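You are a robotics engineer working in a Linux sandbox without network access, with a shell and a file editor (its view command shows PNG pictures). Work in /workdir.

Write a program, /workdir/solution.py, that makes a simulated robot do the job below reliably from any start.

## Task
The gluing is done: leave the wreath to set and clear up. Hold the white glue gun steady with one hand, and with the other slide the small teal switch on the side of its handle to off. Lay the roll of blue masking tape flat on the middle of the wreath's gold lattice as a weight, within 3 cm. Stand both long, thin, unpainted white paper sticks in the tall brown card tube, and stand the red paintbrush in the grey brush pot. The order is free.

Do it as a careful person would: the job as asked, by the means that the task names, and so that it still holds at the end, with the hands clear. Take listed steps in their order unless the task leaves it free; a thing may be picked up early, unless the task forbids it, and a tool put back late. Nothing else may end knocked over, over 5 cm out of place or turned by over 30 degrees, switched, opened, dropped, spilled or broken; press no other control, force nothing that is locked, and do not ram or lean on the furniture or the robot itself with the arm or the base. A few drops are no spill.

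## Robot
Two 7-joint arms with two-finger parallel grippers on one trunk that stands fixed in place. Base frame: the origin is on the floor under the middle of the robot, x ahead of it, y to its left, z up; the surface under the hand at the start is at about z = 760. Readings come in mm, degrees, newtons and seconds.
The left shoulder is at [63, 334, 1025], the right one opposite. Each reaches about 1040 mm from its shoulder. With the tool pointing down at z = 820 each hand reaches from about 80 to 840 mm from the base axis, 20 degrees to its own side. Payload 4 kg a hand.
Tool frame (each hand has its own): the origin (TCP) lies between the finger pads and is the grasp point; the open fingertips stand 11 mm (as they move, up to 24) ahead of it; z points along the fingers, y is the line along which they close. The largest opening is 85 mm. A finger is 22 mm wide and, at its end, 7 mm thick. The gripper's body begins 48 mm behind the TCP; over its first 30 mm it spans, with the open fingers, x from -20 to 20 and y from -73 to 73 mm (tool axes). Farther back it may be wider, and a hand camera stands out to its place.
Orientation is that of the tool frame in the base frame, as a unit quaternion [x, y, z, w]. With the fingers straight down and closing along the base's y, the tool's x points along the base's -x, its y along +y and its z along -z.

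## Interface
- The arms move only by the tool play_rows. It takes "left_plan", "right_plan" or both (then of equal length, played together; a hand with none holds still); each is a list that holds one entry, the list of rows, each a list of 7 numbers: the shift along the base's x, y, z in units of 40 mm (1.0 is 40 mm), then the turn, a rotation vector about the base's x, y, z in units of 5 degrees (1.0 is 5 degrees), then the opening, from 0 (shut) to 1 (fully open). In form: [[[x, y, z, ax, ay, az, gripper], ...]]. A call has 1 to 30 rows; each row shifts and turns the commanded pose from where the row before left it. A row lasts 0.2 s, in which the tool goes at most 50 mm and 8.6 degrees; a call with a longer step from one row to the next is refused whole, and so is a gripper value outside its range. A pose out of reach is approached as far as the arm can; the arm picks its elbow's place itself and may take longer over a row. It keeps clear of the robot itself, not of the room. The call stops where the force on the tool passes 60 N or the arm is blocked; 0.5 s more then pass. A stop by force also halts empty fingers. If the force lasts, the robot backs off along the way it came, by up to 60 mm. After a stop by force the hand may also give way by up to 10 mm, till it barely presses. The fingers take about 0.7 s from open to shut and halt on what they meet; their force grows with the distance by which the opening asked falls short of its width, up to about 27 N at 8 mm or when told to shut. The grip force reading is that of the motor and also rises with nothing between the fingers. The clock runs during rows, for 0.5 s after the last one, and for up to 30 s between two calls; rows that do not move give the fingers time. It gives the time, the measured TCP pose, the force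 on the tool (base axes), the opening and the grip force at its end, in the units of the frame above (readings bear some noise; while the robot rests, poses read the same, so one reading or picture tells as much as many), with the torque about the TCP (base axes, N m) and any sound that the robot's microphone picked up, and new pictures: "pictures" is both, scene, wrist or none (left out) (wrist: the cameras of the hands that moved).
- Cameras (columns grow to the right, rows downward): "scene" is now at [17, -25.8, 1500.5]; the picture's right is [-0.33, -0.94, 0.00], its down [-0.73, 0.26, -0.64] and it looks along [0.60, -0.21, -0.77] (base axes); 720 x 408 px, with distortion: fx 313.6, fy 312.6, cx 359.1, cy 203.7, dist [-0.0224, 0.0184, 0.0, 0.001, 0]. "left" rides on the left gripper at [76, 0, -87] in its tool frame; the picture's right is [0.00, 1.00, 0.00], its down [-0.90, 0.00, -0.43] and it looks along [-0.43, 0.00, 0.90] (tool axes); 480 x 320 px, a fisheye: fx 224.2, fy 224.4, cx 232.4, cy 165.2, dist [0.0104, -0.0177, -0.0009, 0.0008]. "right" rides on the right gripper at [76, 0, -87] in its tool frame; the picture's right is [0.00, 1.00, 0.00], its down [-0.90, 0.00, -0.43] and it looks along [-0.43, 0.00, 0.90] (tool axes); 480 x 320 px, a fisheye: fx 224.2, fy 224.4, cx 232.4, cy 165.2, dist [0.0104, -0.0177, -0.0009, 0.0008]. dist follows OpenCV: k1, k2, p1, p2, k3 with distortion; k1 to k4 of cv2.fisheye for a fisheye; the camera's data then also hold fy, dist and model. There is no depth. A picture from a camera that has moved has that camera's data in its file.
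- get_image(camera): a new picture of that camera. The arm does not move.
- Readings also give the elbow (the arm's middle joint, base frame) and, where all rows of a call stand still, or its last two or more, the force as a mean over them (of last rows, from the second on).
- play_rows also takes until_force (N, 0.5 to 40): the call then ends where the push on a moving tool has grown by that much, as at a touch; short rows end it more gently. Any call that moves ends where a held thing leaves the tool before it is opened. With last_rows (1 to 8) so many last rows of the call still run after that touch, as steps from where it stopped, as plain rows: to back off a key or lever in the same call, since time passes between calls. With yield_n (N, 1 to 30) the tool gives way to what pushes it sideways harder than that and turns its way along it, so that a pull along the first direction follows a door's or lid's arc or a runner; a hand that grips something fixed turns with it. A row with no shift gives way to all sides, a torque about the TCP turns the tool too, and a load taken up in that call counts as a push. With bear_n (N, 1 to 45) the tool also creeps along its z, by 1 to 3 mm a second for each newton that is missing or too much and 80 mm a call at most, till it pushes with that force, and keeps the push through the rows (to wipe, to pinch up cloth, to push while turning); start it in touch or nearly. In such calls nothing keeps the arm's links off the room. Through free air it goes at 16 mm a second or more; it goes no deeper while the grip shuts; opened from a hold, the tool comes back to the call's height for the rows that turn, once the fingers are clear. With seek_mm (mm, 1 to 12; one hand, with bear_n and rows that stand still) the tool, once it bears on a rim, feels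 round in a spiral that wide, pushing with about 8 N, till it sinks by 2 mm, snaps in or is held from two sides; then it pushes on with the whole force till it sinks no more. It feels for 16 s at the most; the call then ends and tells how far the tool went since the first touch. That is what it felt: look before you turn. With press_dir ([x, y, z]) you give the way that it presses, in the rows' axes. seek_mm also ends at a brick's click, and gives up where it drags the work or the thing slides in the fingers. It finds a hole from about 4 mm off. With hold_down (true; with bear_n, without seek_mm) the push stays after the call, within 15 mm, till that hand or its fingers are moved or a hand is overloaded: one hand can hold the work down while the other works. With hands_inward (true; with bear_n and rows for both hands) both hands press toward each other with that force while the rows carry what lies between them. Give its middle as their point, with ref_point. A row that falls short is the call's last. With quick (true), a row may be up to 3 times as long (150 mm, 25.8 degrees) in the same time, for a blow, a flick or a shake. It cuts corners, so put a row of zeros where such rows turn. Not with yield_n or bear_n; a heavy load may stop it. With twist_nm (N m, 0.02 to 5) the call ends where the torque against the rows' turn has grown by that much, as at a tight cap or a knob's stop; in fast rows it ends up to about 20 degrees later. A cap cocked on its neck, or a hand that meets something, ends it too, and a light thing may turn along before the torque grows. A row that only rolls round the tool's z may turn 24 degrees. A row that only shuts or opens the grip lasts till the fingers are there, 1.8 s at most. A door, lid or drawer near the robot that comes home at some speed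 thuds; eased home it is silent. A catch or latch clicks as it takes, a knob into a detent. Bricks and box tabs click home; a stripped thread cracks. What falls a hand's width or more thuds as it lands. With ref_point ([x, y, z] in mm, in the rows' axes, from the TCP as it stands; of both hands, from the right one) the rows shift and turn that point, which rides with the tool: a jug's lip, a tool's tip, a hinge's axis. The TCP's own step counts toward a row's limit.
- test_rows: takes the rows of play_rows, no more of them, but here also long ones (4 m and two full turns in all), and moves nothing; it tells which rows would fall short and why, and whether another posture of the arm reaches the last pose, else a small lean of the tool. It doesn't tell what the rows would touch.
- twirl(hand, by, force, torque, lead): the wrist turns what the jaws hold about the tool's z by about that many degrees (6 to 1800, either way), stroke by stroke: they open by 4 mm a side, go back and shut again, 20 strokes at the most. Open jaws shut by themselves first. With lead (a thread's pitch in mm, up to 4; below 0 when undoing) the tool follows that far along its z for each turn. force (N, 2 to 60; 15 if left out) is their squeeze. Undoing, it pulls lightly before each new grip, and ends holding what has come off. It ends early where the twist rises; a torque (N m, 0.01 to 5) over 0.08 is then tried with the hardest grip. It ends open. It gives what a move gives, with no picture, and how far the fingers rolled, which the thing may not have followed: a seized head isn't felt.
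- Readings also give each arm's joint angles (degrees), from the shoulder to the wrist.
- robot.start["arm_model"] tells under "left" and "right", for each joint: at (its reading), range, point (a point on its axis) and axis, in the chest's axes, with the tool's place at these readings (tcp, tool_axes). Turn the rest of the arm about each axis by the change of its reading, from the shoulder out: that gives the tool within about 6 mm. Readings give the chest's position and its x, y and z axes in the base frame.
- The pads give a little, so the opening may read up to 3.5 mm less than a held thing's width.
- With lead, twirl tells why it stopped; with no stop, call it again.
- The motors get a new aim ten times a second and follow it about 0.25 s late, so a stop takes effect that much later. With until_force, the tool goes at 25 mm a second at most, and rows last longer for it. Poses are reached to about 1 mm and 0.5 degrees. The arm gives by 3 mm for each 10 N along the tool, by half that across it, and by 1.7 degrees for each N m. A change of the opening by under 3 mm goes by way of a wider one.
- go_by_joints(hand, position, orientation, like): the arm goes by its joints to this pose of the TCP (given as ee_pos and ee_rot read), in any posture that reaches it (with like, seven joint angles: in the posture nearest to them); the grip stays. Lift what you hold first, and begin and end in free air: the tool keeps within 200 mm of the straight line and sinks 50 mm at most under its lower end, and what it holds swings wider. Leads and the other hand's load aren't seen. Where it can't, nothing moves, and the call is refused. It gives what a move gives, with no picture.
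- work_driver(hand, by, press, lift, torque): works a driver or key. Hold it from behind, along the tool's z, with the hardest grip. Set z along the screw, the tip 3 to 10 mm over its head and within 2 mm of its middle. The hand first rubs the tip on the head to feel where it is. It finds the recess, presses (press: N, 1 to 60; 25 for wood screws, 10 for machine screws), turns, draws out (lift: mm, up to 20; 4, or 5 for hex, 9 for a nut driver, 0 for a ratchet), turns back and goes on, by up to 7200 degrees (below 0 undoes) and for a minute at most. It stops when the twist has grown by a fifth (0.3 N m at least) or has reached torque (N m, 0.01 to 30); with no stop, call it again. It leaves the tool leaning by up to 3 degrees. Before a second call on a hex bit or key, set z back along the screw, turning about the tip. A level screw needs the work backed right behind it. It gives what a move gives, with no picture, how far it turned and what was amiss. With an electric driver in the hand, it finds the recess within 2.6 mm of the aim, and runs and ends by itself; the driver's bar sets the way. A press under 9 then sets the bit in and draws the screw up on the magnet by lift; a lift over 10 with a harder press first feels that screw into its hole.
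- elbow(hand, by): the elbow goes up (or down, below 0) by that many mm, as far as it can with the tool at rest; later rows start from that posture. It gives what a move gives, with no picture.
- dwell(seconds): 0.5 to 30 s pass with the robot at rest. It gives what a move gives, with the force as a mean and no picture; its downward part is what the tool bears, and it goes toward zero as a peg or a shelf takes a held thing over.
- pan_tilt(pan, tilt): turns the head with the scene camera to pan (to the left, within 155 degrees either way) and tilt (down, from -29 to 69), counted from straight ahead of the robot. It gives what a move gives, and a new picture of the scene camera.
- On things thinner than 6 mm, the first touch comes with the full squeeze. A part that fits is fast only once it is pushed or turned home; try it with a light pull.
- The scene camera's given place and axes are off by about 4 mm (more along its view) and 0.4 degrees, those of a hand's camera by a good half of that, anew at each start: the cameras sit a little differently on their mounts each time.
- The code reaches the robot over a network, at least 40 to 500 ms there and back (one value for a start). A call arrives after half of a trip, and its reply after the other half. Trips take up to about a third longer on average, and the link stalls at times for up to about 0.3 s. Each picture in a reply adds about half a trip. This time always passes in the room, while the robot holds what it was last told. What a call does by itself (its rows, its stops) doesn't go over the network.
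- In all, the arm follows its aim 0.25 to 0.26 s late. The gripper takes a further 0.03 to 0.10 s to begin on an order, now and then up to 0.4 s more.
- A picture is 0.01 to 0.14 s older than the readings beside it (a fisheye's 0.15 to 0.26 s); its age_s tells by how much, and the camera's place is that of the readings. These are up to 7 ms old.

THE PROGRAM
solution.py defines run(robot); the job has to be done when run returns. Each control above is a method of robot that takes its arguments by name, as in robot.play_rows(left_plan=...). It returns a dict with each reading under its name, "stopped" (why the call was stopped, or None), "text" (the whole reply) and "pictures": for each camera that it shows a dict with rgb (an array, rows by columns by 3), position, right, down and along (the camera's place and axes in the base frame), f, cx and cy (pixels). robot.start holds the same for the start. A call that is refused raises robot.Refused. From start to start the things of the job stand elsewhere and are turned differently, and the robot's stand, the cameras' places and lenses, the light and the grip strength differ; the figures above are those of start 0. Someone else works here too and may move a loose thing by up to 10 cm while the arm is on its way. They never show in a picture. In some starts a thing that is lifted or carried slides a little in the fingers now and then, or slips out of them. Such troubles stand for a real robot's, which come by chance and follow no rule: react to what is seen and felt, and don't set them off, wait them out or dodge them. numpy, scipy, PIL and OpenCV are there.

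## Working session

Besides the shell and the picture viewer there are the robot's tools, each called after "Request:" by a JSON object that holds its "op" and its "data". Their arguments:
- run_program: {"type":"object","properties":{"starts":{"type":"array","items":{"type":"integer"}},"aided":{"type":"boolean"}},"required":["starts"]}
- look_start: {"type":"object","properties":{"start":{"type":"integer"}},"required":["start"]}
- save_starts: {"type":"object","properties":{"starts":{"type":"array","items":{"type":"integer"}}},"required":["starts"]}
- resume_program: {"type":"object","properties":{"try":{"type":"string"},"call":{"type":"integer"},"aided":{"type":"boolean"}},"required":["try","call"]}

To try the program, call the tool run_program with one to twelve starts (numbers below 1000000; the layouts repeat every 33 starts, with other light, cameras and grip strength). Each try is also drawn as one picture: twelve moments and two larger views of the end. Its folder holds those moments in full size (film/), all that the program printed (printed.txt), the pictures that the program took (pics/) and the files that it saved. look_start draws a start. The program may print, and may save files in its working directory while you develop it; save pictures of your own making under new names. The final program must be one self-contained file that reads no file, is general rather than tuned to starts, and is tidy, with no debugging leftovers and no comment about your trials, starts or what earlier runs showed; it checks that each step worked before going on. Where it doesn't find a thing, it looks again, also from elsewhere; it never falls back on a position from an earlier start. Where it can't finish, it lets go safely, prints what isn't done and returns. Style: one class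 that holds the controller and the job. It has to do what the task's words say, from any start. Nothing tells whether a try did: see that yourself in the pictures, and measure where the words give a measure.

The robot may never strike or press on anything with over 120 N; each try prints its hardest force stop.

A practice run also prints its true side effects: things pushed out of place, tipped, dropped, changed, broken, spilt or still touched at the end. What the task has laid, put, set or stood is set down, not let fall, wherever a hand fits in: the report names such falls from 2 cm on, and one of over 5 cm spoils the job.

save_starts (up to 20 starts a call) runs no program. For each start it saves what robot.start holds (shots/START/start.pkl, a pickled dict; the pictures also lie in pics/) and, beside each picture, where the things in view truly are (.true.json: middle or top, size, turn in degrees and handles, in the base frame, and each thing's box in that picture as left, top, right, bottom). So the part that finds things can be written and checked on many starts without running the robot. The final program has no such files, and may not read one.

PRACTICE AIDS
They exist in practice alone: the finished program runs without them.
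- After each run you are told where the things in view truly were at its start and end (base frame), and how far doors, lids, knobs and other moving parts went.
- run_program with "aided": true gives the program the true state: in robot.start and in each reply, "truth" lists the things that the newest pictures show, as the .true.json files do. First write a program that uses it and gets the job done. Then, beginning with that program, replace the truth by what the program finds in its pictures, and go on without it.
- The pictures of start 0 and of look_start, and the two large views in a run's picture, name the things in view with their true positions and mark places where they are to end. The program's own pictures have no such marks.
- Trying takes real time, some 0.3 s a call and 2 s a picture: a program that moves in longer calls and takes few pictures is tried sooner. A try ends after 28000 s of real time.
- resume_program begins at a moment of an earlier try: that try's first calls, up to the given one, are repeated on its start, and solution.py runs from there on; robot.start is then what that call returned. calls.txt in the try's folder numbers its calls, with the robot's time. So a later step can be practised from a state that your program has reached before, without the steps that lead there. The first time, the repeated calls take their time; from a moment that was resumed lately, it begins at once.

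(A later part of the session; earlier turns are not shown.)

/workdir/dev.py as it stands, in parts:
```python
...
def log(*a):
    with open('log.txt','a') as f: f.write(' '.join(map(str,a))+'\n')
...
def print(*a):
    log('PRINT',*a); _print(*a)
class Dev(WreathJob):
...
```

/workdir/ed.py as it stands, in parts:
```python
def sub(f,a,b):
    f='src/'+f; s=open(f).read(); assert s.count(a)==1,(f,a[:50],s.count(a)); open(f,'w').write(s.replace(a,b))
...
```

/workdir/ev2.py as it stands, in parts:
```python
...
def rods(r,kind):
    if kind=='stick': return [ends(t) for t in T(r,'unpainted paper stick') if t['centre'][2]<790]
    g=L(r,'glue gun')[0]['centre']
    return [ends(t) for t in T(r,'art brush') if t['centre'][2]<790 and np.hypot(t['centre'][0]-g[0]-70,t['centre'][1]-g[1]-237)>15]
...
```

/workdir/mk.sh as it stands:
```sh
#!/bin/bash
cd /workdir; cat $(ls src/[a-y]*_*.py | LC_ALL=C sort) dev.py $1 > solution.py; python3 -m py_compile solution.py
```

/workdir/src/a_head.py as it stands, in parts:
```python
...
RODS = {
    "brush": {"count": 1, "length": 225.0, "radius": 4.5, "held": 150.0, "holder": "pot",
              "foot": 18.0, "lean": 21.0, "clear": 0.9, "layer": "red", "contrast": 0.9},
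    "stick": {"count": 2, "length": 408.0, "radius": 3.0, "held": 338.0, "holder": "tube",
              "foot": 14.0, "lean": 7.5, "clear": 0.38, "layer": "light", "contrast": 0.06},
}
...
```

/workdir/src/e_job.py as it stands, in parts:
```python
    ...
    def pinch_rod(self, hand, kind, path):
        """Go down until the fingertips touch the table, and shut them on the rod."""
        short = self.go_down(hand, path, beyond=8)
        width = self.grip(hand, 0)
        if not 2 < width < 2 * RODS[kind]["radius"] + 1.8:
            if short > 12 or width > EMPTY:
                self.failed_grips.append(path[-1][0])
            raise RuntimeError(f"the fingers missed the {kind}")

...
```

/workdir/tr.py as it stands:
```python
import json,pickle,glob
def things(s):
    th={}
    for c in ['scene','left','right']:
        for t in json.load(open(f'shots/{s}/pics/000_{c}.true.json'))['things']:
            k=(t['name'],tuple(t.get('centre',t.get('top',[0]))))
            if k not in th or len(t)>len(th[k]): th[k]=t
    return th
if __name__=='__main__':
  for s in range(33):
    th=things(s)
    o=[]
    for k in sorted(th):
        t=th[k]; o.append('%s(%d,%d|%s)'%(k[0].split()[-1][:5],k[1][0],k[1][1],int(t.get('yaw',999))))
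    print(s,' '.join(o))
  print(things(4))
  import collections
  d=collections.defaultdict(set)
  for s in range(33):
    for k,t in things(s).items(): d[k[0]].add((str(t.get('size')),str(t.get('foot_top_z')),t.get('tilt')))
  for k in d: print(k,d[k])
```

```bash
cd /workdir && cat src/c_vision.py src/cc_find.py
```

```text
# ---------------------------------------------------------------- reading pictures

def project(picture, points):
    """The pixels at which a picture shows these points."""
    offsets = points - np.asarray(picture["position"])
    x, y, z = (offsets @ np.asarray(picture[axis]) for axis in ("right", "down", "along"))
    k = picture["dist"]
    if picture["model"] == "fisheye":
        radius = np.hypot(x, y) + 1e-9
        angle = np.minimum(np.arctan2(radius, z), 1.5)
        scale = angle * np.polyval([*k[::-1], 1], angle ** 2) / radius
        u, v = x * scale, y * scale
    else:
        x, y = (np.clip(part / np.maximum(z, 1), -1.6, 1.6) for part in (x, y))
        square = x * x + y * y
        scale = np.polyval([k[4], k[1], k[0], 1], square)
        u = x * scale + 2 * k[2] * x * y + k[3] * (square + 2 * x * x)
        v = y * scale + 2 * k[3] * x * y + k[2] * (square + 2 * y * y)
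    return picture["f"] * u + picture["cx"], picture["fy"] * v + picture["cy"]


def read_colours(picture):
    """Adds layers to a picture: its lightness and colourfulness (logarithms) and its tints (0 to 1)."""
    logs = np.log(picture["rgb"].astype(np.float32) + 10)
    light = logs.mean(2)
    chroma = logs[..., [0, 2]] - logs[..., [1]]
    chroma -= np.median(chroma[(light >= np.percentile(light, 40)) & (light <= np.percentile(light, 80))], 0)
    colour = np.linalg.norm(chroma, axis=2)
    layers = {"light": light, "colour": colour}
    for name, (red, blue) in TINTS.items():
        along, across = chroma @ [red, blue], np.abs(chroma @ [blue, -red])
        layers[name] = np.clip((along - 1.3 * across) / (red ** 2 + blue ** 2), 0, 1)
    return {**picture, **layers}


def sample(picture, layer, points):
    """A layer's values at these points; NaN where they are out of view."""
    columns, rows = project(picture, points)
    return ndimage.map_coordinates(picture[layer], [rows, columns], order=1, cval=np.nan)


def best_fit(score, *spans, rounds=3):
    """Search a grid over these spans, then ever finer ones round its best point. Gives that and its score."""
    for _ in range(rounds + 1):
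        grid = np.stack(np.meshgrid(*spans, indexing="ij"), -1).reshape(-1, len(spans))
        scores = np.concatenate([score(part) for part in np.array_split(grid, len(grid) // 2000 + 1)])
        best = grid[np.argmax(scores)]
        spans = [value + (span[1] - span[0]) * np.linspace(-1, 1, 7) for value, span in zip(best, spans)]
    return best, scores.max()


def search_spans(near, reach, step):
    """Spans of x and y round a place, or over the whole table where there is none."""
    if near is None:
        return [np.arange(low, high, step) for low, high in REACH]
    return [value + np.arange(-reach, reach + 1, step) for value in near[:2]]


def edge_score(picture, layer, points, normals, margins, contrast):
    """For rows of points on an edge, how well a layer falls off across it by this contrast."""
    falls = [sample(picture, layer, points - margin * normals) - sample(picture, layer, points + margin * normals)
             for margin in margins]
    return np.nan_to_num(np.clip(np.array(falls) / contrast, -0.5, 1)).mean((0, 2))


def line_score(picture, layer, points, across, contrast):
    """For rows of points on a line, how well a layer stands out there from the like ground to both sides."""
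    middle, *sides = (sample(picture, layer, points + step * across) for step in (0, -1, 1))
    ridge = np.abs(middle - np.mean(sides, 0)) - np.abs(np.subtract(*sides)) / 2
    return np.nan_to_num(np.clip(ridge / contrast, -0.3, 1)).mean(1)


def line_end(picture, start, along, across, length):
    """How far a fine line that passes through start runs on from there, up to this length."""
    ahead, aside = np.arange(length + 1.0), np.arange(-20.0, 20.1, 0.5)
    light = np.nan_to_num(sample(picture, "light", start + ahead[:, None, None] * along + aside[:, None] * across))
    fine = ndimage.uniform_filter1d(np.abs(ndimage.gaussian_filter(light, (2.5, 2), order=(0, 2))), 11) + 1e-5
    line = fine[:, np.argmax(fine[:30].mean(0) * (np.abs(aside) < 5))]
    between = np.sqrt(np.percentile(fine, 35) * np.percentile(line[:30], 30))      # the ground's and the line's
    return ahead[np.argmax(np.cumsum(np.clip(np.log(line / between), -0.8, 0.3)))]


def circle(centres, radius, count=24):
    """Points on a level circle round each centre, and their outward normals."""
    normals = np.array([heading(angle) for angle in np.arange(count) * 360 / count])
    return centres[:, None] + radius * normals, normals


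def outline(picture, centres, radius, height):
    """Points on the outline of a cylinder that stands on each centre, and their outward normals."""
    offsets = (centres - picture["position"])[:, None] * [1, 1, 0]
    walls = int(height / 28)
    angles = np.radians([*np.arange(7.5, 360, 15), *[90] * walls, *[270] * walls])[:, None]
    normals = np.cos(angles) * unit(offsets) + np.sin(angles) * np.cross(UP, unit(offsets))
    rises = height * ((offsets * normals).sum(2) > -radius)        # where the wall shows, the outline is its foot
    rises[:, 24:] = np.tile((np.arange(walls) + 0.5) / max(walls, 1) * height, 2)
    return centres[:, None] + radius * normals + rises[..., None] * UP, normals


def on_level(places, z):
    return np.column_stack([places[:, :2], np.full(len(places), z)])


def peaks(values, apart, least):
    """The indices of the local maxima above least, the highest first."""
    found = np.argwhere((values == ndimage.maximum_filter(values, apart)) & (values > least))
    return found[np.argsort(-values[tuple(found.T)])]


def mean_along(values, first, last):
    """For each row, the mean of the rows that lie from first to last beyond it."""
    total = np.cumsum(values, 0)
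    low, high = (np.clip(np.arange(len(values)) + round(end), 0, len(values) - 1) for end in (first, last))
    return (total[high] - total[low]) / (round(last) - round(first))


def weigh_along(parts, step):
    """The weighted sum of such means, for parts given as (values, first mm, last mm, weight)."""
    return sum(weight * mean_along(values, first / step, last / step) for values, first, last, weight in parts)


def beside(values, gap):
    return np.roll(values, round(gap), 1), np.roll(values, -round(gap), 1)


def thin(values, gap):
    """By how much each value stands out from those to its left and right."""
    return values - sum(beside(values, gap)) / 2


def brush_look(step, red, tan):
    """How well a brush fits that ends at each place: a red handle, a bare ferrule, brown bristles."""
    red, tan = thin(red, 14 / step), thin(tan, 14 / step)
    parts = [(red, -195, -56, 0.8), (red, -86, -56, 0.3), (np.abs(red), -52, 10, -0.8), (tan, -30, -3, 0.5)]
    return weigh_along(parts, step)


def stick_look(step, light, colour):
    """How well a stick fits that ends at each place: a fine colourless line with the same ground on both sides."""
    across, along = np.ones((1, int(7 / step) * 2 + 1), np.uint8), np.ones((int(60 / step) + 1, 1), np.uint8)
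    colour = np.maximum(colour, cv2.morphologyEx(cv2.dilate(colour, across), cv2.MORPH_OPEN, along))
    fine = cv2.morphologyEx(light, cv2.MORPH_CLOSE, across) - cv2.morphologyEx(light, cv2.MORPH_OPEN, across)
    fine = np.clip(cv2.GaussianBlur(fine, (0, 0), 2 / step) / 0.06, 0, 1) * np.clip(2 - colour / 0.1, 0, 1)
    line = thin(fine, 14 / step)
    more = np.maximum(line, 0)
    parts = [(line, -408, 0, 0.8), (line, -40, 0, 0.2), (more, 4, 50, -0.35), (more, -458, -412, -0.35)]
    border = mean_along(np.clip(np.subtract(*beside(light, 9 / step)), -0.12, 0.12), -408 / step, 0)
    return weigh_along(parts, step) - 4 * np.abs(border)


def rod_matches(picture, kind, origin, size, step, angles, reach=np.inf, bounds=None):
    """Match a lying rod in a square round origin, within bounds of x and y, its top end within reach of origin.

    Gives (score, ends) for the best matches, the best first; the ends are its foot and its top.
    """
    look, names = (brush_look, ("red", "tan")) if kind == "brush" else (stick_look, ("light", "colour"))
    count = int(size / step)
    offsets = np.moveaxis(np.mgrid[-count:count + 1, -count:count + 1] * step, 0, -1)
    points = origin + offsets @ LEVEL
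    inside = bounds is None or np.all((points[..., :2] > bounds[:, 0]) & (points[..., :2] < bounds[:, 1]), axis=2)
    views = [np.nan_to_num(sample(picture, name, points)).astype(np.float32) * inside for name in names]
    too_far = 0.2 * (np.linalg.norm(offsets, axis=2) / reach) ** 4
    matches = []
    for angle in angles:
        spin = cv2.getRotationMatrix2D((count, count), -float(angle), 1)
        score = look(step, *(cv2.warpAffine(view, spin, view.shape) for view in views)) - too_far
        along, across = heading(angle), heading(angle + 90)
        for _ in range(3):
            row, column = np.unravel_index(np.argmax(score), score.shape)
            top = origin + offsets[row, column] @ [along, across]
            matches.append((score[row, column], np.array([top - RODS[kind]["length"] * along, top])))
            score[:, max(0, column - round(12 / step)):column + round(12 / step)] = -np.inf
    return sorted(matches, key=lambda match: -match[0])


# ---------------------------------------------------------------- finding things
# Each finder gives None where it isn't sure; near is where the thing was seen last.

def find_holder(picture, holder, near=None, least=None):
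    """The middle of the foot of the brown tube or of the grey pot, which has a mesh wall, a dark floor and a rim."""
    def score(places):
        centres, height = on_level(places, TABLE), HOLDER_HEIGHT[holder]
        points, normals = outline(picture, centres, HOLDER_RADIUS, height)
        if holder == "tube":
            return edge_score(picture, "tan", points, normals, (3, 7), 0.8)
        rim, outward = circle(centres + height * UP, HOLDER_RADIUS - 2, 32)
        colour = np.nan_to_num(sample(picture, "colour", points - 12 * normals), nan=1)
        return (0.5 * edge_score(picture, "light", points + normals, normals, (3,), -0.1)
                + 0.2 * edge_score(picture, "light", *circle(centres, HOLDER_RADIUS + 3), (6, 14), -0.2)
                + 0.3 * line_score(picture, "light", rim, 5 * outward, 0.06) - 0.4 * np.median(colour, axis=1))

    place, quality = best_fit(score, *search_spans(near, 120, 5))
    DBG.append(quality)
    return at_height(place, TABLE) if quality > (least or (0.5 if holder == "tube" else 0.61)) else None


def find_wreath(picture, near=None):
    """The middle of the lattice's top, from both edges of the card ring."""
    def score(places):
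        centres = on_level(places, LATTICE_TOP)
        outer, inner = (edge_score(picture, "tan", *circle(centres, radius, 40), (3, 7, 12), contrast)
                        for radius, contrast in ((WREATH_RADIUS, 0.8), (WREATH_RADIUS - 26, -0.8)))
        return outer + inner / 2

    place, quality = best_fit(score, *search_spans(near, 120, 10))
    DBG.append(quality)
    return at_height(place, LATTICE_TOP) if quality > (0.45 if near is None else 0.3) else None


def tape_score(picture, centres):
    outer = edge_score(picture, "blue", *outline(picture, centres, TAPE_OUTER, TAPE_HEIGHT), (1, 3, 6), 0.7)
    inner = edge_score(picture, "blue", *circle(centres + TAPE_HEIGHT * UP, TAPE_INNER + 3), (1, 3, 6), -0.7)
    return (outer + inner) / 2


def find_tape(picture, wreath):
    """The middle of the roll's underside, on the table or on the wreath."""
    def resting(places):
        beyond = np.linalg.norm(places - wreath[:2], axis=1) - WREATH_RADIUS
        return np.column_stack([places, np.interp(beyond, [0, 1.5 * TAPE_OUTER], [LATTICE_TOP, TABLE])])

    place, quality = best_fit(lambda places: tape_score(picture, resting(places)), *search_spans(None, 0, 5))
    DBG.append(quality)
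    return resting(place[None])[0] if quality > 0.33 else None


def follow_tape(picture, near):
    """The same from close by, where the roll's size in the picture tells how high it lies."""
    def centres(fits):      # from where the line of sight meets the level of near, and the height
        sights = on_level(fits, near[2] + TAPE_HEIGHT) - picture["position"]
        return picture["position"] + sights * (1 + (fits[:, 2:] - near[2]) / sights[:, 2:]) - TAPE_HEIGHT * UP

    fit, quality = best_fit(lambda fits: tape_score(picture, centres(fits)), *search_spans(near, 120, 5),
                            TABLE + np.arange(0.0, 43.0, 7))
    DBG.append(quality)
    x, y, z = centres(fit[None])[0]
    return np.array([x, y, z if z > TABLE + 9 else TABLE]) if quality > 0.4 else None


def find_gun(picture):
    """The glue gun's frame, from its teal parts: the trigger, the cone of the nozzle and the switch."""
    sides = np.roll(TRIGGER, -1, 0) - TRIGGER
    edge = on_level(np.vstack([TRIGGER + share * sides for share in (0.15, 0.38, 0.62, 0.85)]), TRIGGER_TOP)
    outward = np.tile(np.cross(unit(on_level(sides, 0)), UP), (4, 1))
    middle = at_height(TRIGGER.mean(0), 0)
    parts = [(edge, outward, 0.5), (*circle(CONE[None], 8, 8), 0.35),
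             (*circle((SWITCH_TOP - 2) * UP[None], 4, 8), 0.15)]

    def score(frames):
        spins, total = Rotation.from_euler("z", -frames[:, 2:], degrees=True).as_matrix(), 0
        for points, normals, weight in parts:
            spots, normals = on_level(frames, 0)[:, None] + (points - middle) @ spins, normals @ spins
            if points is edge:      # where the trigger's side shows, its outline is the lower edge
                spots[..., 2] -= TRIGGER_DEPTH * (((picture["position"] - spots) * normals).sum(2) > 0)
            total += weight * edge_score(picture, "teal", spots, normals, (2, 5), 0.9)
        return total

    places = np.stack(np.meshgrid(*search_spans(None, 0, 3.0), indexing="ij"), -1)
    teal = np.nan_to_num(sample(picture, "teal", places @ LEVEL + TRIGGER_TOP * UP))
    fits = [best_fit(score, *search_spans(places[tuple(peak)], 12, 4), np.arange(-180.0, 180.0, 6))
            for peak in peaks(ndimage.gaussian_filter(teal, 4), 15, 0.15)[:4]]
    frame, quality = max(fits, key=lambda fit: fit[1], default=(None, 0))
    DBG.append(quality)
    if quality < 0.35:
        return None
    return {"switch": at_height(frame[:2] - (turn(UP, frame[2]) @ middle)[:2], SWITCH_TOP), "angle": frame[2]}


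def shows_trigger(picture, gun):
    """Whether the teal trigger is where this frame of the gun puts it."""
    spots = np.linspace(on_gun(gun, [0, -26, TRIGGER_TOP]), on_gun(gun, [-30, -23, TRIGGER_TOP]), 8)
    DBG.append(np.nan_to_num(sample(picture, "teal", spots)).mean())
    return np.nan_to_num(sample(picture, "teal", spots)).mean() > 0.6


def find_dot(picture, layer, near, radius, contrast):
    """The middle of a dot that stands out by this contrast, level with near and close to it."""
    def score(places):
        return edge_score(picture, layer, *circle(on_level(places, near[2]), radius, 12), (1, 2, 3), contrast)

    place, quality = best_fit(score, *search_spans(near, 13, 1.0), rounds=1)
    DBG.append(quality)
    return at_height(place, near[2]) if quality > 0.62 else None


def find_table(picture):
    """The bounds of x and y of the table top within the arms' reach; beyond an edge the picture is darker."""
    def edge(outward, first, last, along):
        places = np.arange(first, last, 2.0)
        points = places[:, None, None] * outward + along[:, None] * np.abs(np.cross(UP, outward)) + TABLE * UP
        light = sample(picture, "light", points)
        found = peaks(np.percentile(np.nan_to_num(light[:-4] - light[4:]), 30, axis=1), 9, 0.1)
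        return places[found.min() + 1] if len(found) else last

    (near, far), (right, left) = REACH
    near = -edge(heading(180), -450, -near, np.arange(-450.0, 451.0, 10))
    along = near + np.arange(20.0, 500.0, 10)
    return np.array([[near, far], [-edge(heading(-90), 500, -right, along), edge(heading(90), 500, left, along)]])


def find_rods(picture, kind, table, mouth=None):
    """The ends (foot, top) of such rods that lie on the table within reach, the surest first.

    mouth is the middle of the holder's mouth if rods may stand in it; what seems to lie there is left out.
    """
    def meets_mouth(ends):
        sights = unit(np.linspace(*(ends + [[-150], [150]] * unit(ends[1] - ends[0])), 140) - picture["position"])
        return np.linalg.norm(np.cross(sights, mouth - picture["position"]), axis=1).min() < HOLDER_RADIUS + 10

    origin = at_height(table.mean(1), TABLE + RODS[kind]["radius"])
    angles = np.arange(0, 180, 1.25) if kind == "stick" else np.arange(0, 360, 3.0)
    rods, least = [], 0.55
    for score, ends in rod_matches(picture, kind, origin, 870, 3.0, angles, bounds=table):
        if score < least:
            break
        spots = np.linspace(*ends, 40)
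        if np.linalg.norm(spots[:, :2], axis=1).min() > ARMS_LENGTH or mouth is not None and meets_mouth(ends):
            continue
        if all(np.mean(distance.cdist(spots, np.linspace(*rod, 80)).min(1) < 15) < 0.35 for rod in rods):
            DBG.append(score)
            rods.append(ends)
            least = max(least, score - 0.22)
    return rods or None


def follow_rod(picture, kind, near):
    """The ends of a lying rod, seen from close above its top end. The brush may prove to lie the other way round."""
    picture = {**picture, "colour": 0.4 * picture["colour"]}       # from so close, a stick shows coloured print
    matches = [rod_matches(picture, kind, top, 270, 1.0, bearing(top - foot) + np.arange(-20, 21.0), reach=110)[0]
               for foot, top in ([near, near[::-1]] if kind == "brush" else [near])]
    score, ends = max(matches, key=lambda match: match[0])
    if kind == "stick":
        along = unit(ends[1] - ends[0])
        ends = ends + (line_end(picture, ends[1] - 120 * along, along, np.cross(UP, along), 180) - 120) * along
    DBG.append(score)
    return ends if score > RODS[kind]["clear"] else None


def held_top(picture, pose):
    """How far a held rod stands out of the fingers toward the hand camera, whose view ends at 105 mm."""
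    return 25 + line_end(picture, pose[0] + pose[1] @ [25, 0, ROD_DEPTH], *pose[1].T[:2], 80)


def fit_rod(picture, kind, origin, axes, along, most):
    """A rod's line through about origin, from its look at these distances along the first of two axes.

    Gives how far the line is shifted (mm) and turned (up to most degrees) toward the second axis.
    """
    spec = RODS[kind]

    def score(lines):
        shift, angle = lines[:, :1], np.radians(lines[:, 1:])
        points = origin + np.stack([along * np.cos(angle), shift + along * np.sin(angle)], -1) @ axes
        return line_score(picture, spec["layer"], points, 2.5 * spec["radius"] * axes[1], spec["contrast"])

    line, quality = best_fit(score, np.arange(-18.0, 18.1, 1.5), np.arange(-most, most + 0.1, 0.4), rounds=1)
    DBG.append(quality)
    return line if quality > (0.2 if kind == "brush" else 0.5) else None


def rod_aside(picture, kind, ends, held):
    """The shift from a line to the rod that lies along it, seen from above a place this far from its first end."""
    along = unit(ends[1] - ends[0])
    axes = np.array([along, np.cross(UP, along)])
    in_view = np.arange(max(-held, -200), min(RODS[kind]["length"] - held, 130), 3.0)
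    line = fit_rod(picture, kind, ends[0] + held * along, axes, in_view, 8)
    return None if line is None else line[0] * axes[1]


def held_swing(picture, kind, pose):
    """By how much a held rod has turned in the fingers, seen from the side."""
    along = np.arange(20, RODS[kind]["length"] - 10, 3.0) - RODS[kind]["held"]
    along = along[(along < -25) | ((along > 25) & (kind == "stick"))]
    line = fit_rod(picture, kind, pose[0] + ROD_DEPTH * pose[1][:, 2], pose[1].T[[0, 2]], along, 40)
    return None if line is None else line[1]


def find_standing(picture, kind, near):
    """The holder's place and the direction in which each rod leans in it, from above, where it covers the wall."""
    holder = RODS[kind]["holder"]
    centre = find_holder(picture, holder, near, 0.4)       # from above, the pot's rim hardly shows
    if centre is None:
        return None
    mouth = centre[None] + HOLDER_HEIGHT[holder] * UP
    wall = np.nan_to_num([sample(picture, "colour", circle(mouth, radius, 360)[0][0]) for radius in (29, 31, 33)])
    wall, bare = wall.mean(0), ndimage.median_filter(wall.mean(0), 91, mode="wrap")
    change = (wall - bare) / 0.8 if kind == "brush" else 1 - wall / (bare + 1e-3)
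    angles = np.argmin(change) + np.arange(-360, 0)
    covered = angles[change[angles] > max(0.22, change.max() / 2)]
    count = min(RODS[kind]["count"], np.searchsorted([6, 20], len(covered)))       # a rod covers about 13 degrees
    DBG.extend([change.max(), len(covered)])
    return centre, [np.median(part) for part in np.array_split(covered, count)] if count else []
DBG=[]
```

```bash
cd /workdir && ls runs | tail -30 && cat chk.py && cat dev.py | head -80
```

```text
019_start78
019_start79
019_start80
020_start81
020_start82
020_start83
020_start84
020_start85
020_start86
020_start87
020_start88
020_start89
020_start90
020_start91
020_start92
021_start1003
021_start1004
021_start1005
021_start1006
021_start1007
021_start1008
021_start1009
021_start1010
021_start1011
021_start1012
021_start1013
021_start1014
022_start93
022_start94
022_start95
# summary of runs: troubles and weakest scores
import sys,glob,re
for d in sorted(glob.glob(sys.argv[1])):
    L=open(d+'/log.txt').read().split('\n'); q={}
    for l in L:
        if l.startswith('  ?'):
            w=l.split(); k=w[2][:2]+':'+w[3].replace('find_','')[:6]+(':'+w[4][:2] if w[4] in('tube','pot','teal','light','brush','stick') else '')
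            v=[float(x) for x in l.split(' q')[1].split()]
            if 'None' in l:
                if 'light' not in k and 'rods' not in k: q.setdefault('NONE '+k,[]).extend(v)
            elif 'held_t' in k: q.setdefault(k,[]).append(float(w[4]))
            else: q.setdefault(k,[]).extend(v)
    t=[l for l in L if l.startswith('#')][-1].split()[1]
    print(d.split('/')[1],t,*[l[6:90] for l in L if l.startswith('PRINT')],*[l[:150] for l in L if 'STOP' in l or 'LIKE' in l],sep=' | ')
    if len(sys.argv)>2: print('    ',' '.join('%s=%s'%(k,'%.2f'%min(v) if 'held_t' not in k else '/'.join('%d'%x for x in v)) for k,v in q.items() if v))

import pickle, time as _time
def log(*a):
    with open('log.txt','a') as f: f.write(' '.join(map(str,a))+'\n')
_print=print
def print(*a):
    log('PRINT',*a); _print(*a)
class Dev(WreathJob):
    verbose = True
    ncall = 0
    def call(self, control, **a):
        r = WreathJob.call(self, control, **a)
        self.ncall += 1
        Dev.me = self
        self.watch_truth(r)
        hand = a.get('hand') or ('left' if 'left_plan' in a else 'right' if 'right_plan' in a else None)
        if hand and self.verbose:
            extra = {k: v for k, v in a.items() if k not in ('hand', 'left_plan', 'right_plan', 'position', 'orientation', 'like')}
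            s = f"#{self.ncall} t={r['time']} {control[:4]} {hand[0]} {r[hand+'_ee_pos']} F{r[hand+'_force']} w{r[hand+'_gripper_width']} g{r[hand+'_grasp_force']} {extra or ''}"
            if 'like' in a: s += f" dq={np.abs(self.joints(hand)-a['like']).max():.1f} dp={np.linalg.norm(self.pose(hand)[0]-a['position']):.1f} J{np.round(self.joints(hand)).astype(int).tolist()}" + (f" LIKE{np.round(a['like']).astype(int).tolist()}" if np.abs(self.joints(hand)-a['like']).max()>10 else '')
            if r['stopped']: s += ' touch' if 'as much as was asked' in r['stopped'] else ' STOP ' + str(r['stopped'])
            snd = [l for l in r['text'].split('\n') if 'sound' in l or 'heard' in l]
            log(s, *snd)
        return r
    def true(self, name):
        return [t for t in self.state.get('truth', []) if t['name'] == name]
    nshot = 0
    last = None
    def record(self, what, picture):
        if picture is self.last: return self.nshot
        self.last = picture; self.nshot += 1
        p = {k: v for k, v in picture.items() if k not in ('light', 'colour', *TINTS)}; p['rgb'] = cv2.imencode('.png', picture['rgb'])[1]
        pickle.dump(dict(what=what, picture=p, truth=self.state.get('truth'), call=self.ncall,
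                         poses={h: self.pose(h) for h in HANDS}, joints={h: self.joints(h) for h in HANDS}, widths={h: self.width(h) for h in HANDS}),
                    open('rec_%03d_%s.pkl' % (self.nshot, what.replace(' ', '_')), 'wb'))
        return self.nshot
    def watch_truth(self, r): pass
def _fmt(x):
    if isinstance(x, dict): return '%s a%.1f' % (_fmt(x['switch']), x['angle'])
    if isinstance(x, tuple): return ' ; '.join(map(_fmt, x))
    if isinstance(x, list): return ' & '.join(map(_fmt, x))
    if isinstance(x, np.ndarray): return str(np.round(x[..., :2] if x.ndim > 1 else x).astype(int).tolist()).replace(' ', '')
    return '%.1f' % x if isinstance(x, float) else str(x)
def _wrap(name):
    f = globals()[name]
    def g(picture, *a):
        DBG.clear(); x = f(picture, *a)
        tag = a[0] if a and isinstance(a[0], str) else ''
        n = Dev.me.record((name + ' ' + tag).strip(), picture)
        log('  ?', n, 'hand' if picture['model'] == 'fisheye' else 'head', name, tag, _fmt(x), 'q', *['%.2f' % q for q in DBG])
        return x
    globals()[name] = g
DBG = globals().get('DBG', [])
for _n in 'find_table find_holder find_wreath find_tape follow_tape find_gun shows_trigger find_dot find_rods follow_rod held_top held_swing find_standing'.split(): _wrap(_n)
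def run(robot):
    Dev(robot).run()
```

```bash
cd /workdir && python3 - <<'E'
import glob,re,numpy as np
ws=[]
for d in sorted(glob.glob('runs/0*_start*')):
    try: L=open(d+'/log.txt').read().split('\n')
    except: continue
    for i,l in enumerate(L):
        if 'held_top' in l and l.startswith('  ?'):
            # previous widths
            w=[float(m.group(1)) for x in L[max(0,i-8):i] for m in [re.search(r' w([\d.-]+) g',x)] if m]
            w=[x for x in w if x<12]
            if w: ws.append((w[0],min(w),d))
a=np.array([w[0] for w in ws]); print(len(a)); print(np.histogram(a,np.arange(0,11,0.5)))
print(sorted(ws)[:12])
E
```

```text
196
(array([  0,   0,   0,   0,   0,   0,   0,   0,   6,   2,  14, 110,   0,
         0,   1,   0,   0,   3,  58,   2,   0]), array([ 0. ,  0.5,  1. ,  1.5,  2. ,  2.5,  3. ,  3.5,  4. ,  4.5,  5. ,
        5.5,  6. ,  6.5,  7. ,  7.5,  8. ,  8.5,  9. ,  9.5, 10. , 10.5]))
[(4.3, 4.3, 'runs/013_start63'), (4.3, 4.3, 'runs/013_start63'), (4.4, 4.4, 'runs/013_start63'), (4.4, 4.4, 'runs/013_start63'), (4.4, 4.4, 'runs/013_start63'), (4.4, 4.4, 'runs/013_start63'), (4.5, 4.5, 'runs/013_start63'), (4.5, 4.5, 'runs/013_start63'), (5.2, 5.2, 'runs/014_start72'), (5.3, 5.3, 'runs/009_start38'), (5.3, 5.3, 'runs/020_start83'), (5.3, 5.3, 'runs/020_start83')]
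```

```bash
cd /workdir && python3 - <<'E'
from ed import *
sub('e_job.py','if not 2 < width < 2 * RODS','if not 3.5 < width < 2 * RODS')
E
sed -i "s/held_swing find_standing'/held_swing find_standing rod_aside'/" dev.py; cat exp5.py; cat ksim.py | head -120; grep -n "rod_aside\|draw_out" -l runs/*/log.txt runs/*/printed.txt | head
```

```text
class Faulty(Dev):
    done = set()
    def once(self, key):
        if key not in self.done:
            self.done.add(key); raise RuntimeError('injected ' + key)
    def enter_holder(self, hand, kind):
        path = Dev.enter_holder(self, hand, kind)
        key = kind + str(len(self.leaning[kind]))
        if key not in self.done: self.glide(hand, path[0], speed=80)
        self.once(key)
        return path
    def close_look(self, hand, name, finder, *hints):
        found = Dev.close_look(self, hand, name, finder, *hints)
        if name == 'wreath': self.once('tape')
        return found
def run(robot):
    Faulty(robot).run()
# kinematic dry run of the whole job with true places
import sys, pickle, time, numpy as np, glob
exec(''.join(open(f).read() for f in sorted(glob.glob('src/[a-y]*_*.py'))))
from tr import things
def ends(t):
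    d = heading(t['yaw']) * t['size'][0] / 2
    return np.array([np.array(t['centre']) - d, np.array(t['centre']) + d])
class Fake:
    class Refused(Exception): pass
    def __init__(s,n):
        s.start=pickle.load(open(f'shots/{n}/start.pkl','rb')); T=list(things(n).values()); g=lambda n:[t for t in T if t['name']==n]
        t=g('glue gun')[0]; a=t['yaw']+90; gx=t['centre']; s.gun_x,s.gun_y=gx[:2]
        s.gun=dict(switch=at_height(np.array(gx) + turn(UP, a) @ [15.5, 47.7, 0], SWITCH_TOP), angle=a); s.slid=0
        s.hold={'tube':at_height(g('tall card tube')[0]['centre'],TABLE),'pot':at_height(g('brush pot')[0]['centre'],TABLE)}
        s.tape=np.array(g('masking tape')[0]['centre'])-[0,0,12]; s.mid=np.array(g('lattice')[0]['top'])
        s.rods={'brush':[ends(t) for t in g('art brush') if abs(t['centre'][1]-gx[1]-237)>8],'stick':[ends(t) for t in g('unpainted paper stick')]}
        s.legs=0; s.maxz=0; s.len=0
class K(WreathJob):
    def put(s,hand,j):
        _,_,p,A=forward(s.arms[hand],j); s.state[hand+'_joint angles']=list(j); s.state[hand+'_ee_pos']=p[0]; s.state[hand+'_ee_rot']=Rotation.from_matrix(A[0]).as_quat()
        s.robot.maxz=max(s.robot.maxz,p[0][2])
    def call(s,c,**a):
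        if c=='go_by_joints': s.robot.len+=np.linalg.norm(a['like']-s.joints(a['hand'])); s.put(a['hand'],np.array(a['like'])); s.robot.legs+=1
        return {'stopped':None}
    def play(s,hand,shift=(0,0,0),spin=(0,0,0),**k):
        p,A=s.pose(hand); j,ok=converge(s.arms[hand],s.joints(hand)[None],p+shift,(Rotation.from_rotvec(spin,degrees=True).as_matrix()@A)[None],12)
        if not ok[0] or s.joint_room(hand,j)[0]<0: print('   short',hand,np.round(p),np.round(shift),np.round(j))
        s.put(hand,j[0])
    def touch(s,hand,shift,**k): s.play(hand,np.array(shift)*0.5); s.robot.slid+=abs(shift[2])<1; return True
    def photo(s,c): return None
    def grip(s,hand,o):
        s.opening[hand]=o; s.state[hand+'_grasp_force']=20; s.state[hand+'_gripper_width']=o or getattr(s,'next',{'left':38,'right':0})[hand]; return s.width(hand)
    def take_tape(s,*a): s.next={h:20 for h in HANDS}; r=WreathJob.take_tape(s,*a); s.robot.tape=s.robot.mid; return r
    def take_rod(s,hand,kind,rod):
        s.next={h:6 for h in HANDS}; s.kind=kind; WreathJob.take_rod(s,hand,kind,rod); s.log.append(hand[0])
        s.robot.rods[kind]=[e for e in s.robot.rods[kind] if np.linalg.norm(e.mean(0)-rod.mean(0))>5]
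    def route(s,hand,goal):
        t0=time.time(); r=WreathJob.route(s,hand,goal)
        if len(s.load[hand]) and 0:
            pts=[s.joints(hand)]+r; q=np.vstack([np.linspace(a,b,20) for a,b in zip(pts,pts[1:])]); i=s.inset(hand,q)
            s.log.append('[%d %d %d]'%(i[0],i.min(),i[-1]))
        if len(r)>4: s.log.append('%d/%.1fs'%(len(r),time.time()-t0))
        return r
    def enter_holder(s,hand,kind):
        p=WreathJob.enter_holder(s,hand,kind); s.real[kind]=s.real[kind]+[bearing(p[0][1][:,2])]; return p
    def let_go(s):
        WreathJob.let_go(s)
def find_table(p): return np.array([[F.gun_x-330,1100],[-820,F.gun_y+465]])
def find_holder(p,h,n=None): return F.hold[h]
def find_gun(p): return F.gun
def find_dot(p,l,near,*a): return on_gun(F.gun,[0,7*F.slid,SWITCH_TOP]) if l=='teal' else on_gun(F.gun,LAMP) if F.slid else None
def find_wreath(p,n=None): return F.mid
def find_tape(p,*a): return F.tape
follow_tape=find_tape
def find_rods(p,k,*a): return F.rods[k] or None
def follow_rod(p,k,n): return n
def held_top(p,pose): return RODS[J.kind]['length']-RODS[J.kind]['held']
def held_swing(p,k,pose): return SW
def shows_trigger(*a): return True
def find_standing(p,k,c): return c,J.real[k]
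SW=float(sys.argv[3]) if len(sys.argv)>3 else 0.
for n in range(int(sys.argv[1]),33,int(sys.argv[2])):
    F=Fake(n); J=K(F); J.log=[]; J.real={'brush':[],'stick':[]}; t0=time.time(); print(n,end=' ')
    _p=print; out=[]
    print=lambda *a,**k: out.append(' '.join(map(str,a)))
    J.run(); print=_p
    print(F.legs,int(F.len),int(F.maxz),'%.0fs'%(time.time()-t0),*J.log,'|',*out,flush=True)
```

```bash
cd /workdir && cat > exp6.py <<'E'

class Faulty(Dev):
    done = set()
    def hover_over(self, kind, rods):
        if kind not in self.done:
            self.done.add(kind); log('INJECT draw_out', kind)
            return None, rods[0]
        return Dev.hover_over(self, kind, rods)
def run(robot):
    Faulty(robot).run()
E
sed -i 's/^def find_holder(p,h,n=None)/def find_holder(p,h,n=None,l=None)/; s/^def held_swing/def rod_aside(*a): return np.zeros(3)\ndef held_swing/' ksim.py
(for i in 0 1 2 3; do python3 ksim.py $i 4 > /tmp/k$i.txt 2>&1 & done; wait; cat /tmp/k?.txt | sort -n); ./mk.sh exp6.py
```

```text
0 57 2923 1396 14s r r r | All done.
1 56 2860 1407 14s r l l | All done.
2 54 2831 1462 13s l r r | All done.
3 60 2786 1393 13s r r r 5/0.3s | All done.
4 62 3150 1390 15s r r r | All done.
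5 64 3095 1363 16s r l l | All done.
6 64 3196 1376 15s r l l | All done.
7 62 2882 1362 15s l r r | All done.
8 60 2997 1426 13s l l l | All done.
9 58 2867 1429 14s r r r | All done.
10 55 2985 1395 14s l l l | All done.
11 63 2913 1441 15s r r r | All done.
12 57 2724 1400 14s r r r | All done.
13 58 3104 1449 15s l l l | All done.
14 59 2777 1445 15s l r r | All done.
15 60 2974 1368 13s r r r | All done.
16 56 2616 1407 13s r r r | All done.
17 60 3056 1381 16s r l l | All done.
18 60 3132 1381 12s l l l | All done.
19 62 2887 1363 16s l r r | All done.
20 64 3130 1455 12s r r r | All done.
21 54 2691 1432 13s r r r | All done.
22 58 2626 1382 16s l r r | All done.
23 66 3266 1395 14s r l l | All done.
24 55 2627 1386 13s r r r | All done.
25 69 2929 1369 17s l r r | All done.
26 60 2822 1441 15s l r r | All done.
27 62 2998 1412 15s r r r | All done.
28 61 3184 1398 14s l l l | All done.
29 57 3028 1386 13s r l l | All done.
30 55 2564 1385 14s r r r | All done.
31 64 2818 1367 14s l l l | All done.
32 62 3052 1436 10s r r r | All done.
```

Request:
{"op": "run_program", "data": {"starts": [95,96,97,98], "aided": true}}

```text
start 95: the program ran to its end; ended at 792 s after 390 calls; force stops 0; side effects: none; picture: runs/023_start95/film.png
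truly, at the start (base frame, mm): glue gun middle [628.0, 286.0, 779.0], turned -89.0 degrees; masking tape middle [680.0, -300.0, 772.0], turned -90.0 degrees; lattice top [834.0, 12.0, 788.0], turned -90.0 degrees; unpainted paper stick middle [356.0, 14.0, 763.0], turned -69.0 degrees; tall card tube middle [330.0, -362.0, 870.0], turned -171.0 degrees; unpainted paper stick middle [494.0, -63.0, 763.0], turned -83.0 degrees; art brush middle [589.0, -177.0, 765.0], turned 89.0 degrees; brush pot middle [380.0, 314.0, 809.0], turned 28.0 degrees
truly, at the end (base frame, mm): glue gun middle [630.0, 285.0, 778.0], turned -87.0 degrees; masking tape middle [843.0, 3.0, 801.0], turned -32.0 degrees; lattice top [834.0, 12.0, 788.0], turned -90.0 degrees; unpainted paper stick middle [331.0, -330.0, 969.0], turned -104.0 degrees; tall card tube middle [330.0, -362.0, 870.0], turned -171.0 degrees; unpainted paper stick middle [337.0, -332.0, 968.0], turned -107.0 degrees; art brush middle [504.0, -174.0, 765.0], turned 85.0 degrees; brush pot middle [380.0, 314.0, 809.0], turned 28.0 degrees
truly, parts that move: first fern leaf tip turns from -60 (shut) to 60 (open) degrees: -0 at the start, -0 to -0 on the way, -0 at the end; first fern leaf middle turns from -60 (shut) to 60 (open) degrees: 0 at the start, 0 to 0 on the way, 0 at the end; second fern leaf tip turns from -60 (shut) to 60 (open) degrees: -0 at the start, -0 to -0 on the way, -0 at the end; second fern leaf middle turns from -60 (shut) to 60 (open) degrees: -0 at the start, -0 to -0 on the way, -0 at the end; third fern leaf middle turns from -60 (shut) to 60 (open) degrees: 0 at the start, 0 to 0 on the way, 0 at the end; glue gun trigger turns from 0 (shut) to 20 (open) degrees: -0 at the start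, -0 to -0 on the way, -0 at the end; glue gun switch slides from 0 (shut) to 7 (open) mm: 7 at the start, -0 to 7 on the way, -0 at the end; fitted glue stick slides from 0 (shut) to 88 (open) mm: 22 at the start, 22 to 22 on the way, 22 at the end
weight_lattice: the tape isn't where it was
stand_rods: the fingers missed the brush
stand_rods: the fingers missed the brush
stand_rods: the fingers missed the brush
stand_rods: the fingers missed the brush
stand_rods: the fingers missed the brush
stand_rods: the fingers missed the brush
stand_rods: the fingers missed the brush
stand_rods: the fingers missed the brush
stand_rods: the fingers missed the brush
stand_rods: the fingers missed the brush
stand_rods: the stick isn't where it was
Not done: stand the brush in the pot

start 96: the program ran to its end; ended at 478 s after 248 calls; force stops 0; side effects: none; picture: runs/023_start96/film.png
truly, at the start (base frame, mm): glue gun middle [628.0, 286.0, 779.0], turned -89.0 degrees; masking tape middle [843.0, -342.0, 772.0], turned 105.0 degrees; lattice top [834.0, 12.0, 788.0], turned -90.0 degrees; unpainted paper stick middle [370.0, -92.0, 763.0], turned 92.0 degrees; tall card tube middle [513.0, -397.0, 870.0], turned 157.0 degrees; unpainted paper stick middle [441.0, 19.0, 763.0], turned -92.0 degrees; art brush middle [486.0, 18.0, 765.0], turned 94.0 degrees; brush pot middle [404.0, 470.0, 809.0], turned -34.0 degrees
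truly, at the end (base frame, mm): glue gun middle [630.0, 287.0, 778.0], turned -87.0 degrees; masking tape middle [841.0, 5.0, 801.0], turned 151.0 degrees; lattice top [834.0, 12.0, 788.0], turned -90.0 degrees; unpainted paper stick middle [528.0, -370.0, 969.0], turned 67.0 degrees; tall card tube middle [513.0, -397.0, 870.0], turned 157.0 degrees; unpainted paper stick middle [537.0, -376.0, 971.0], turned -131.0 degrees; art brush middle [393.0, 496.0, 857.0], turned 112.0 degrees; brush pot middle [404.0, 469.0, 809.0], turned -34.0 degrees
truly, parts that move: first fern leaf tip turns from -60 (shut) to 60 (open) degrees: -0 at the start, -0 to -0 on the way, -0 at the end; first fern leaf middle turns from -60 (shut) to 60 (open) degrees: 0 at the start, 0 to 0 on the way, 0 at the end; glue gun trigger turns from 0 (shut) to 20 (open) degrees: -0 at the start, -0 to -0 on the way, -0 at the end; glue gun switch slides from 0 (shut) to 7 (open) mm: 7 at the start, -0 to 7 on the way, -0 at the end; fitted glue stick slides from 0 (shut) to 88 (open) mm: 22 at the start, 22 to 22 on the way, 22 at the end; wire stand turns from 0 (shut) to 115 (open) degrees: 0 at the start, 0 to 0 on the way, 0 at the end; wire hanging loop turns from 0 (shut) to 120 (open) degrees: -0 at the start, -0 to -0 on the way, -0 at the end; fifth tuft of red petals turns from -35 (shut) to 65 (open) degrees: 0 at the start, 0 to 0 on the way, 0 at the end
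All done.

start 97: the program ran to its end; ended at 729 s after 356 calls; force stops 0; side effects: none; picture: runs/023_start97/film.png
truly, at the start (base frame, mm): glue gun middle [628.0, 286.0, 779.0], turned -89.0 degrees; masking tape middle [868.0, -335.0, 772.0], turned -66.0 degrees; lattice top [834.0, 12.0, 788.0], turned -90.0 degrees; unpainted paper stick middle [392.0, 73.0, 763.0], turned 83.0 degrees; tall card tube middle [421.0, -346.0, 870.0], turned -15.0 degrees; unpainted paper stick middle [480.0, -50.0, 763.0], turned -90.0 degrees; art brush middle [537.0, 65.0, 765.0], turned -100.0 degrees; brush pot middle [425.0, 399.0, 809.0], turned -155.0 degrees
truly, at the end (base frame, mm): glue gun middle [629.0, 282.0, 779.0], turned -86.0 degrees; masking tape middle [837.0, 15.0, 801.0], turned -29.0 degrees; lattice top [834.0, 12.0, 788.0], turned -90.0 degrees; unpainted paper stick middle [422.0, -378.0, 969.0], turned 67.0 degrees; tall card tube middle [421.0, -346.0, 870.0], turned -15.0 degrees; unpainted paper stick middle [417.0, -375.0, 964.0], turned -106.0 degrees; art brush middle [485.0, 62.0, 765.0], turned -93.0 degrees; brush pot middle [425.0, 399.0, 809.0], turned -155.0 degrees
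truly, parts that move: first fern leaf tip turns from -60 (shut) to 60 (open) degrees: -0 at the start, -0 to -0 on the way, -0 at the end; first fern leaf middle turns from -60 (shut) to 60 (open) degrees: 0 at the start, 0 to 0 on the way, 0 at the end; second fern leaf tip turns from -60 (shut) to 60 (open) degrees: -0 at the start, -0 to -0 on the way, -0 at the end; second fern leaf middle turns from -60 (shut) to 60 (open) degrees: -0 at the start, -0 to -0 on the way, -0 at the end; third fern leaf middle turns from -60 (shut) to 60 (open) degrees: 0 at the start, 0 to 0 on the way, 0 at the end; fitted glue stick slides from 0 (shut) to 88 (open) mm: 22 at the start, 22 to 22 on the way, 22 at the end; glue gun trigger turns from 0 (shut) to 20 (open) degrees: -0 at the start, -0 to -0 on the way, -0 at the end; glue gun switch slides from 0 (shut) to 7 (open) mm: 7 at the start, -0 to 7 on the way, -0 at the end
stand_rods: the fingers missed the brush
stand_rods: the fingers missed the brush
stand_rods: the fingers missed the brush
stand_rods: the fingers missed the brush
stand_rods: the fingers missed the brush
stand_rods: the fingers missed the brush
stand_rods: the fingers missed the brush
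stand_rods: the fingers missed the brush
stand_rods: the fingers missed the brush
stand_rods: the fingers missed the brush
Not done: stand the brush in the pot

start 98: the program ran to its end; ended at 530 s after 276 calls; force stops 0; side effects: none; picture: runs/023_start98/film.png
truly, at the start (base frame, mm): glue gun middle [578.0, 286.0, 779.0], turned -89.0 degrees; masking tape middle [805.0, -351.0, 772.0], turned 53.0 degrees; lattice top [784.0, 12.0, 788.0], turned -90.0 degrees; unpainted paper stick middle [360.0, -50.0, 763.0], turned -90.0 degrees; tall card tube middle [365.0, -557.0, 870.0], turned -139.0 degrees; unpainted paper stick middle [283.0, -136.0, 763.0], turned 101.0 degrees; art brush middle [500.0, -201.0, 765.0], turned -83.0 degrees; brush pot middle [337.0, 262.0, 809.0], turned 31.0 degrees
truly, at the end (base frame, mm): glue gun middle [579.0, 283.0, 779.0], turned -87.0 degrees; masking tape middle [789.0, 8.0, 801.0], turned 79.0 degrees; lattice top [784.0, 12.0, 788.0], turned -90.0 degrees; unpainted paper stick middle [394.0, -545.0, 969.0], turned -150.0 degrees; tall card tube middle [365.0, -557.0, 870.0], turned -139.0 degrees; unpainted paper stick middle [396.0, -551.0, 969.0], turned 30.0 degrees; art brush middle [322.0, 288.0, 857.0], turned 136.0 degrees; brush pot middle [337.0, 262.0, 809.0], turned 31.0 degrees
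truly, parts that move: first fern leaf middle turns from -60 (shut) to 60 (open) degrees: 0 at the start, 0 to 0 on the way, 0 at the end; first fern leaf tip turns from -60 (shut) to 60 (open) degrees: -0 at the start, -0 to -0 on the way, -0 at the end; second fern leaf tip turns from -60 (shut) to 60 (open) degrees: -0 at the start, -0 to -0 on the way, -0 at the end; second fern leaf middle turns from -60 (shut) to 60 (open) degrees: -0 at the start, -0 to -0 on the way, -0 at the end; third fern leaf middle turns from -60 (shut) to 60 (open) degrees: 0 at the start, 0 to 0 on the way, 0 at the end; glue gun trigger turns from 0 (shut) to 20 (open) degrees: -0 at the start, -0 to -0 on the way, -0 at the end; glue gun switch slides from 0 (shut) to 7 (open) mm: 7 at the start, -0 to 7 on the way, -0 at the end; fitted glue stick slides from 0 (shut) to 88 (open) mm: 22 at the start, 22 to 22 on the way, 22 at the end
stand_rods: the fingers missed the brush
All done.
```

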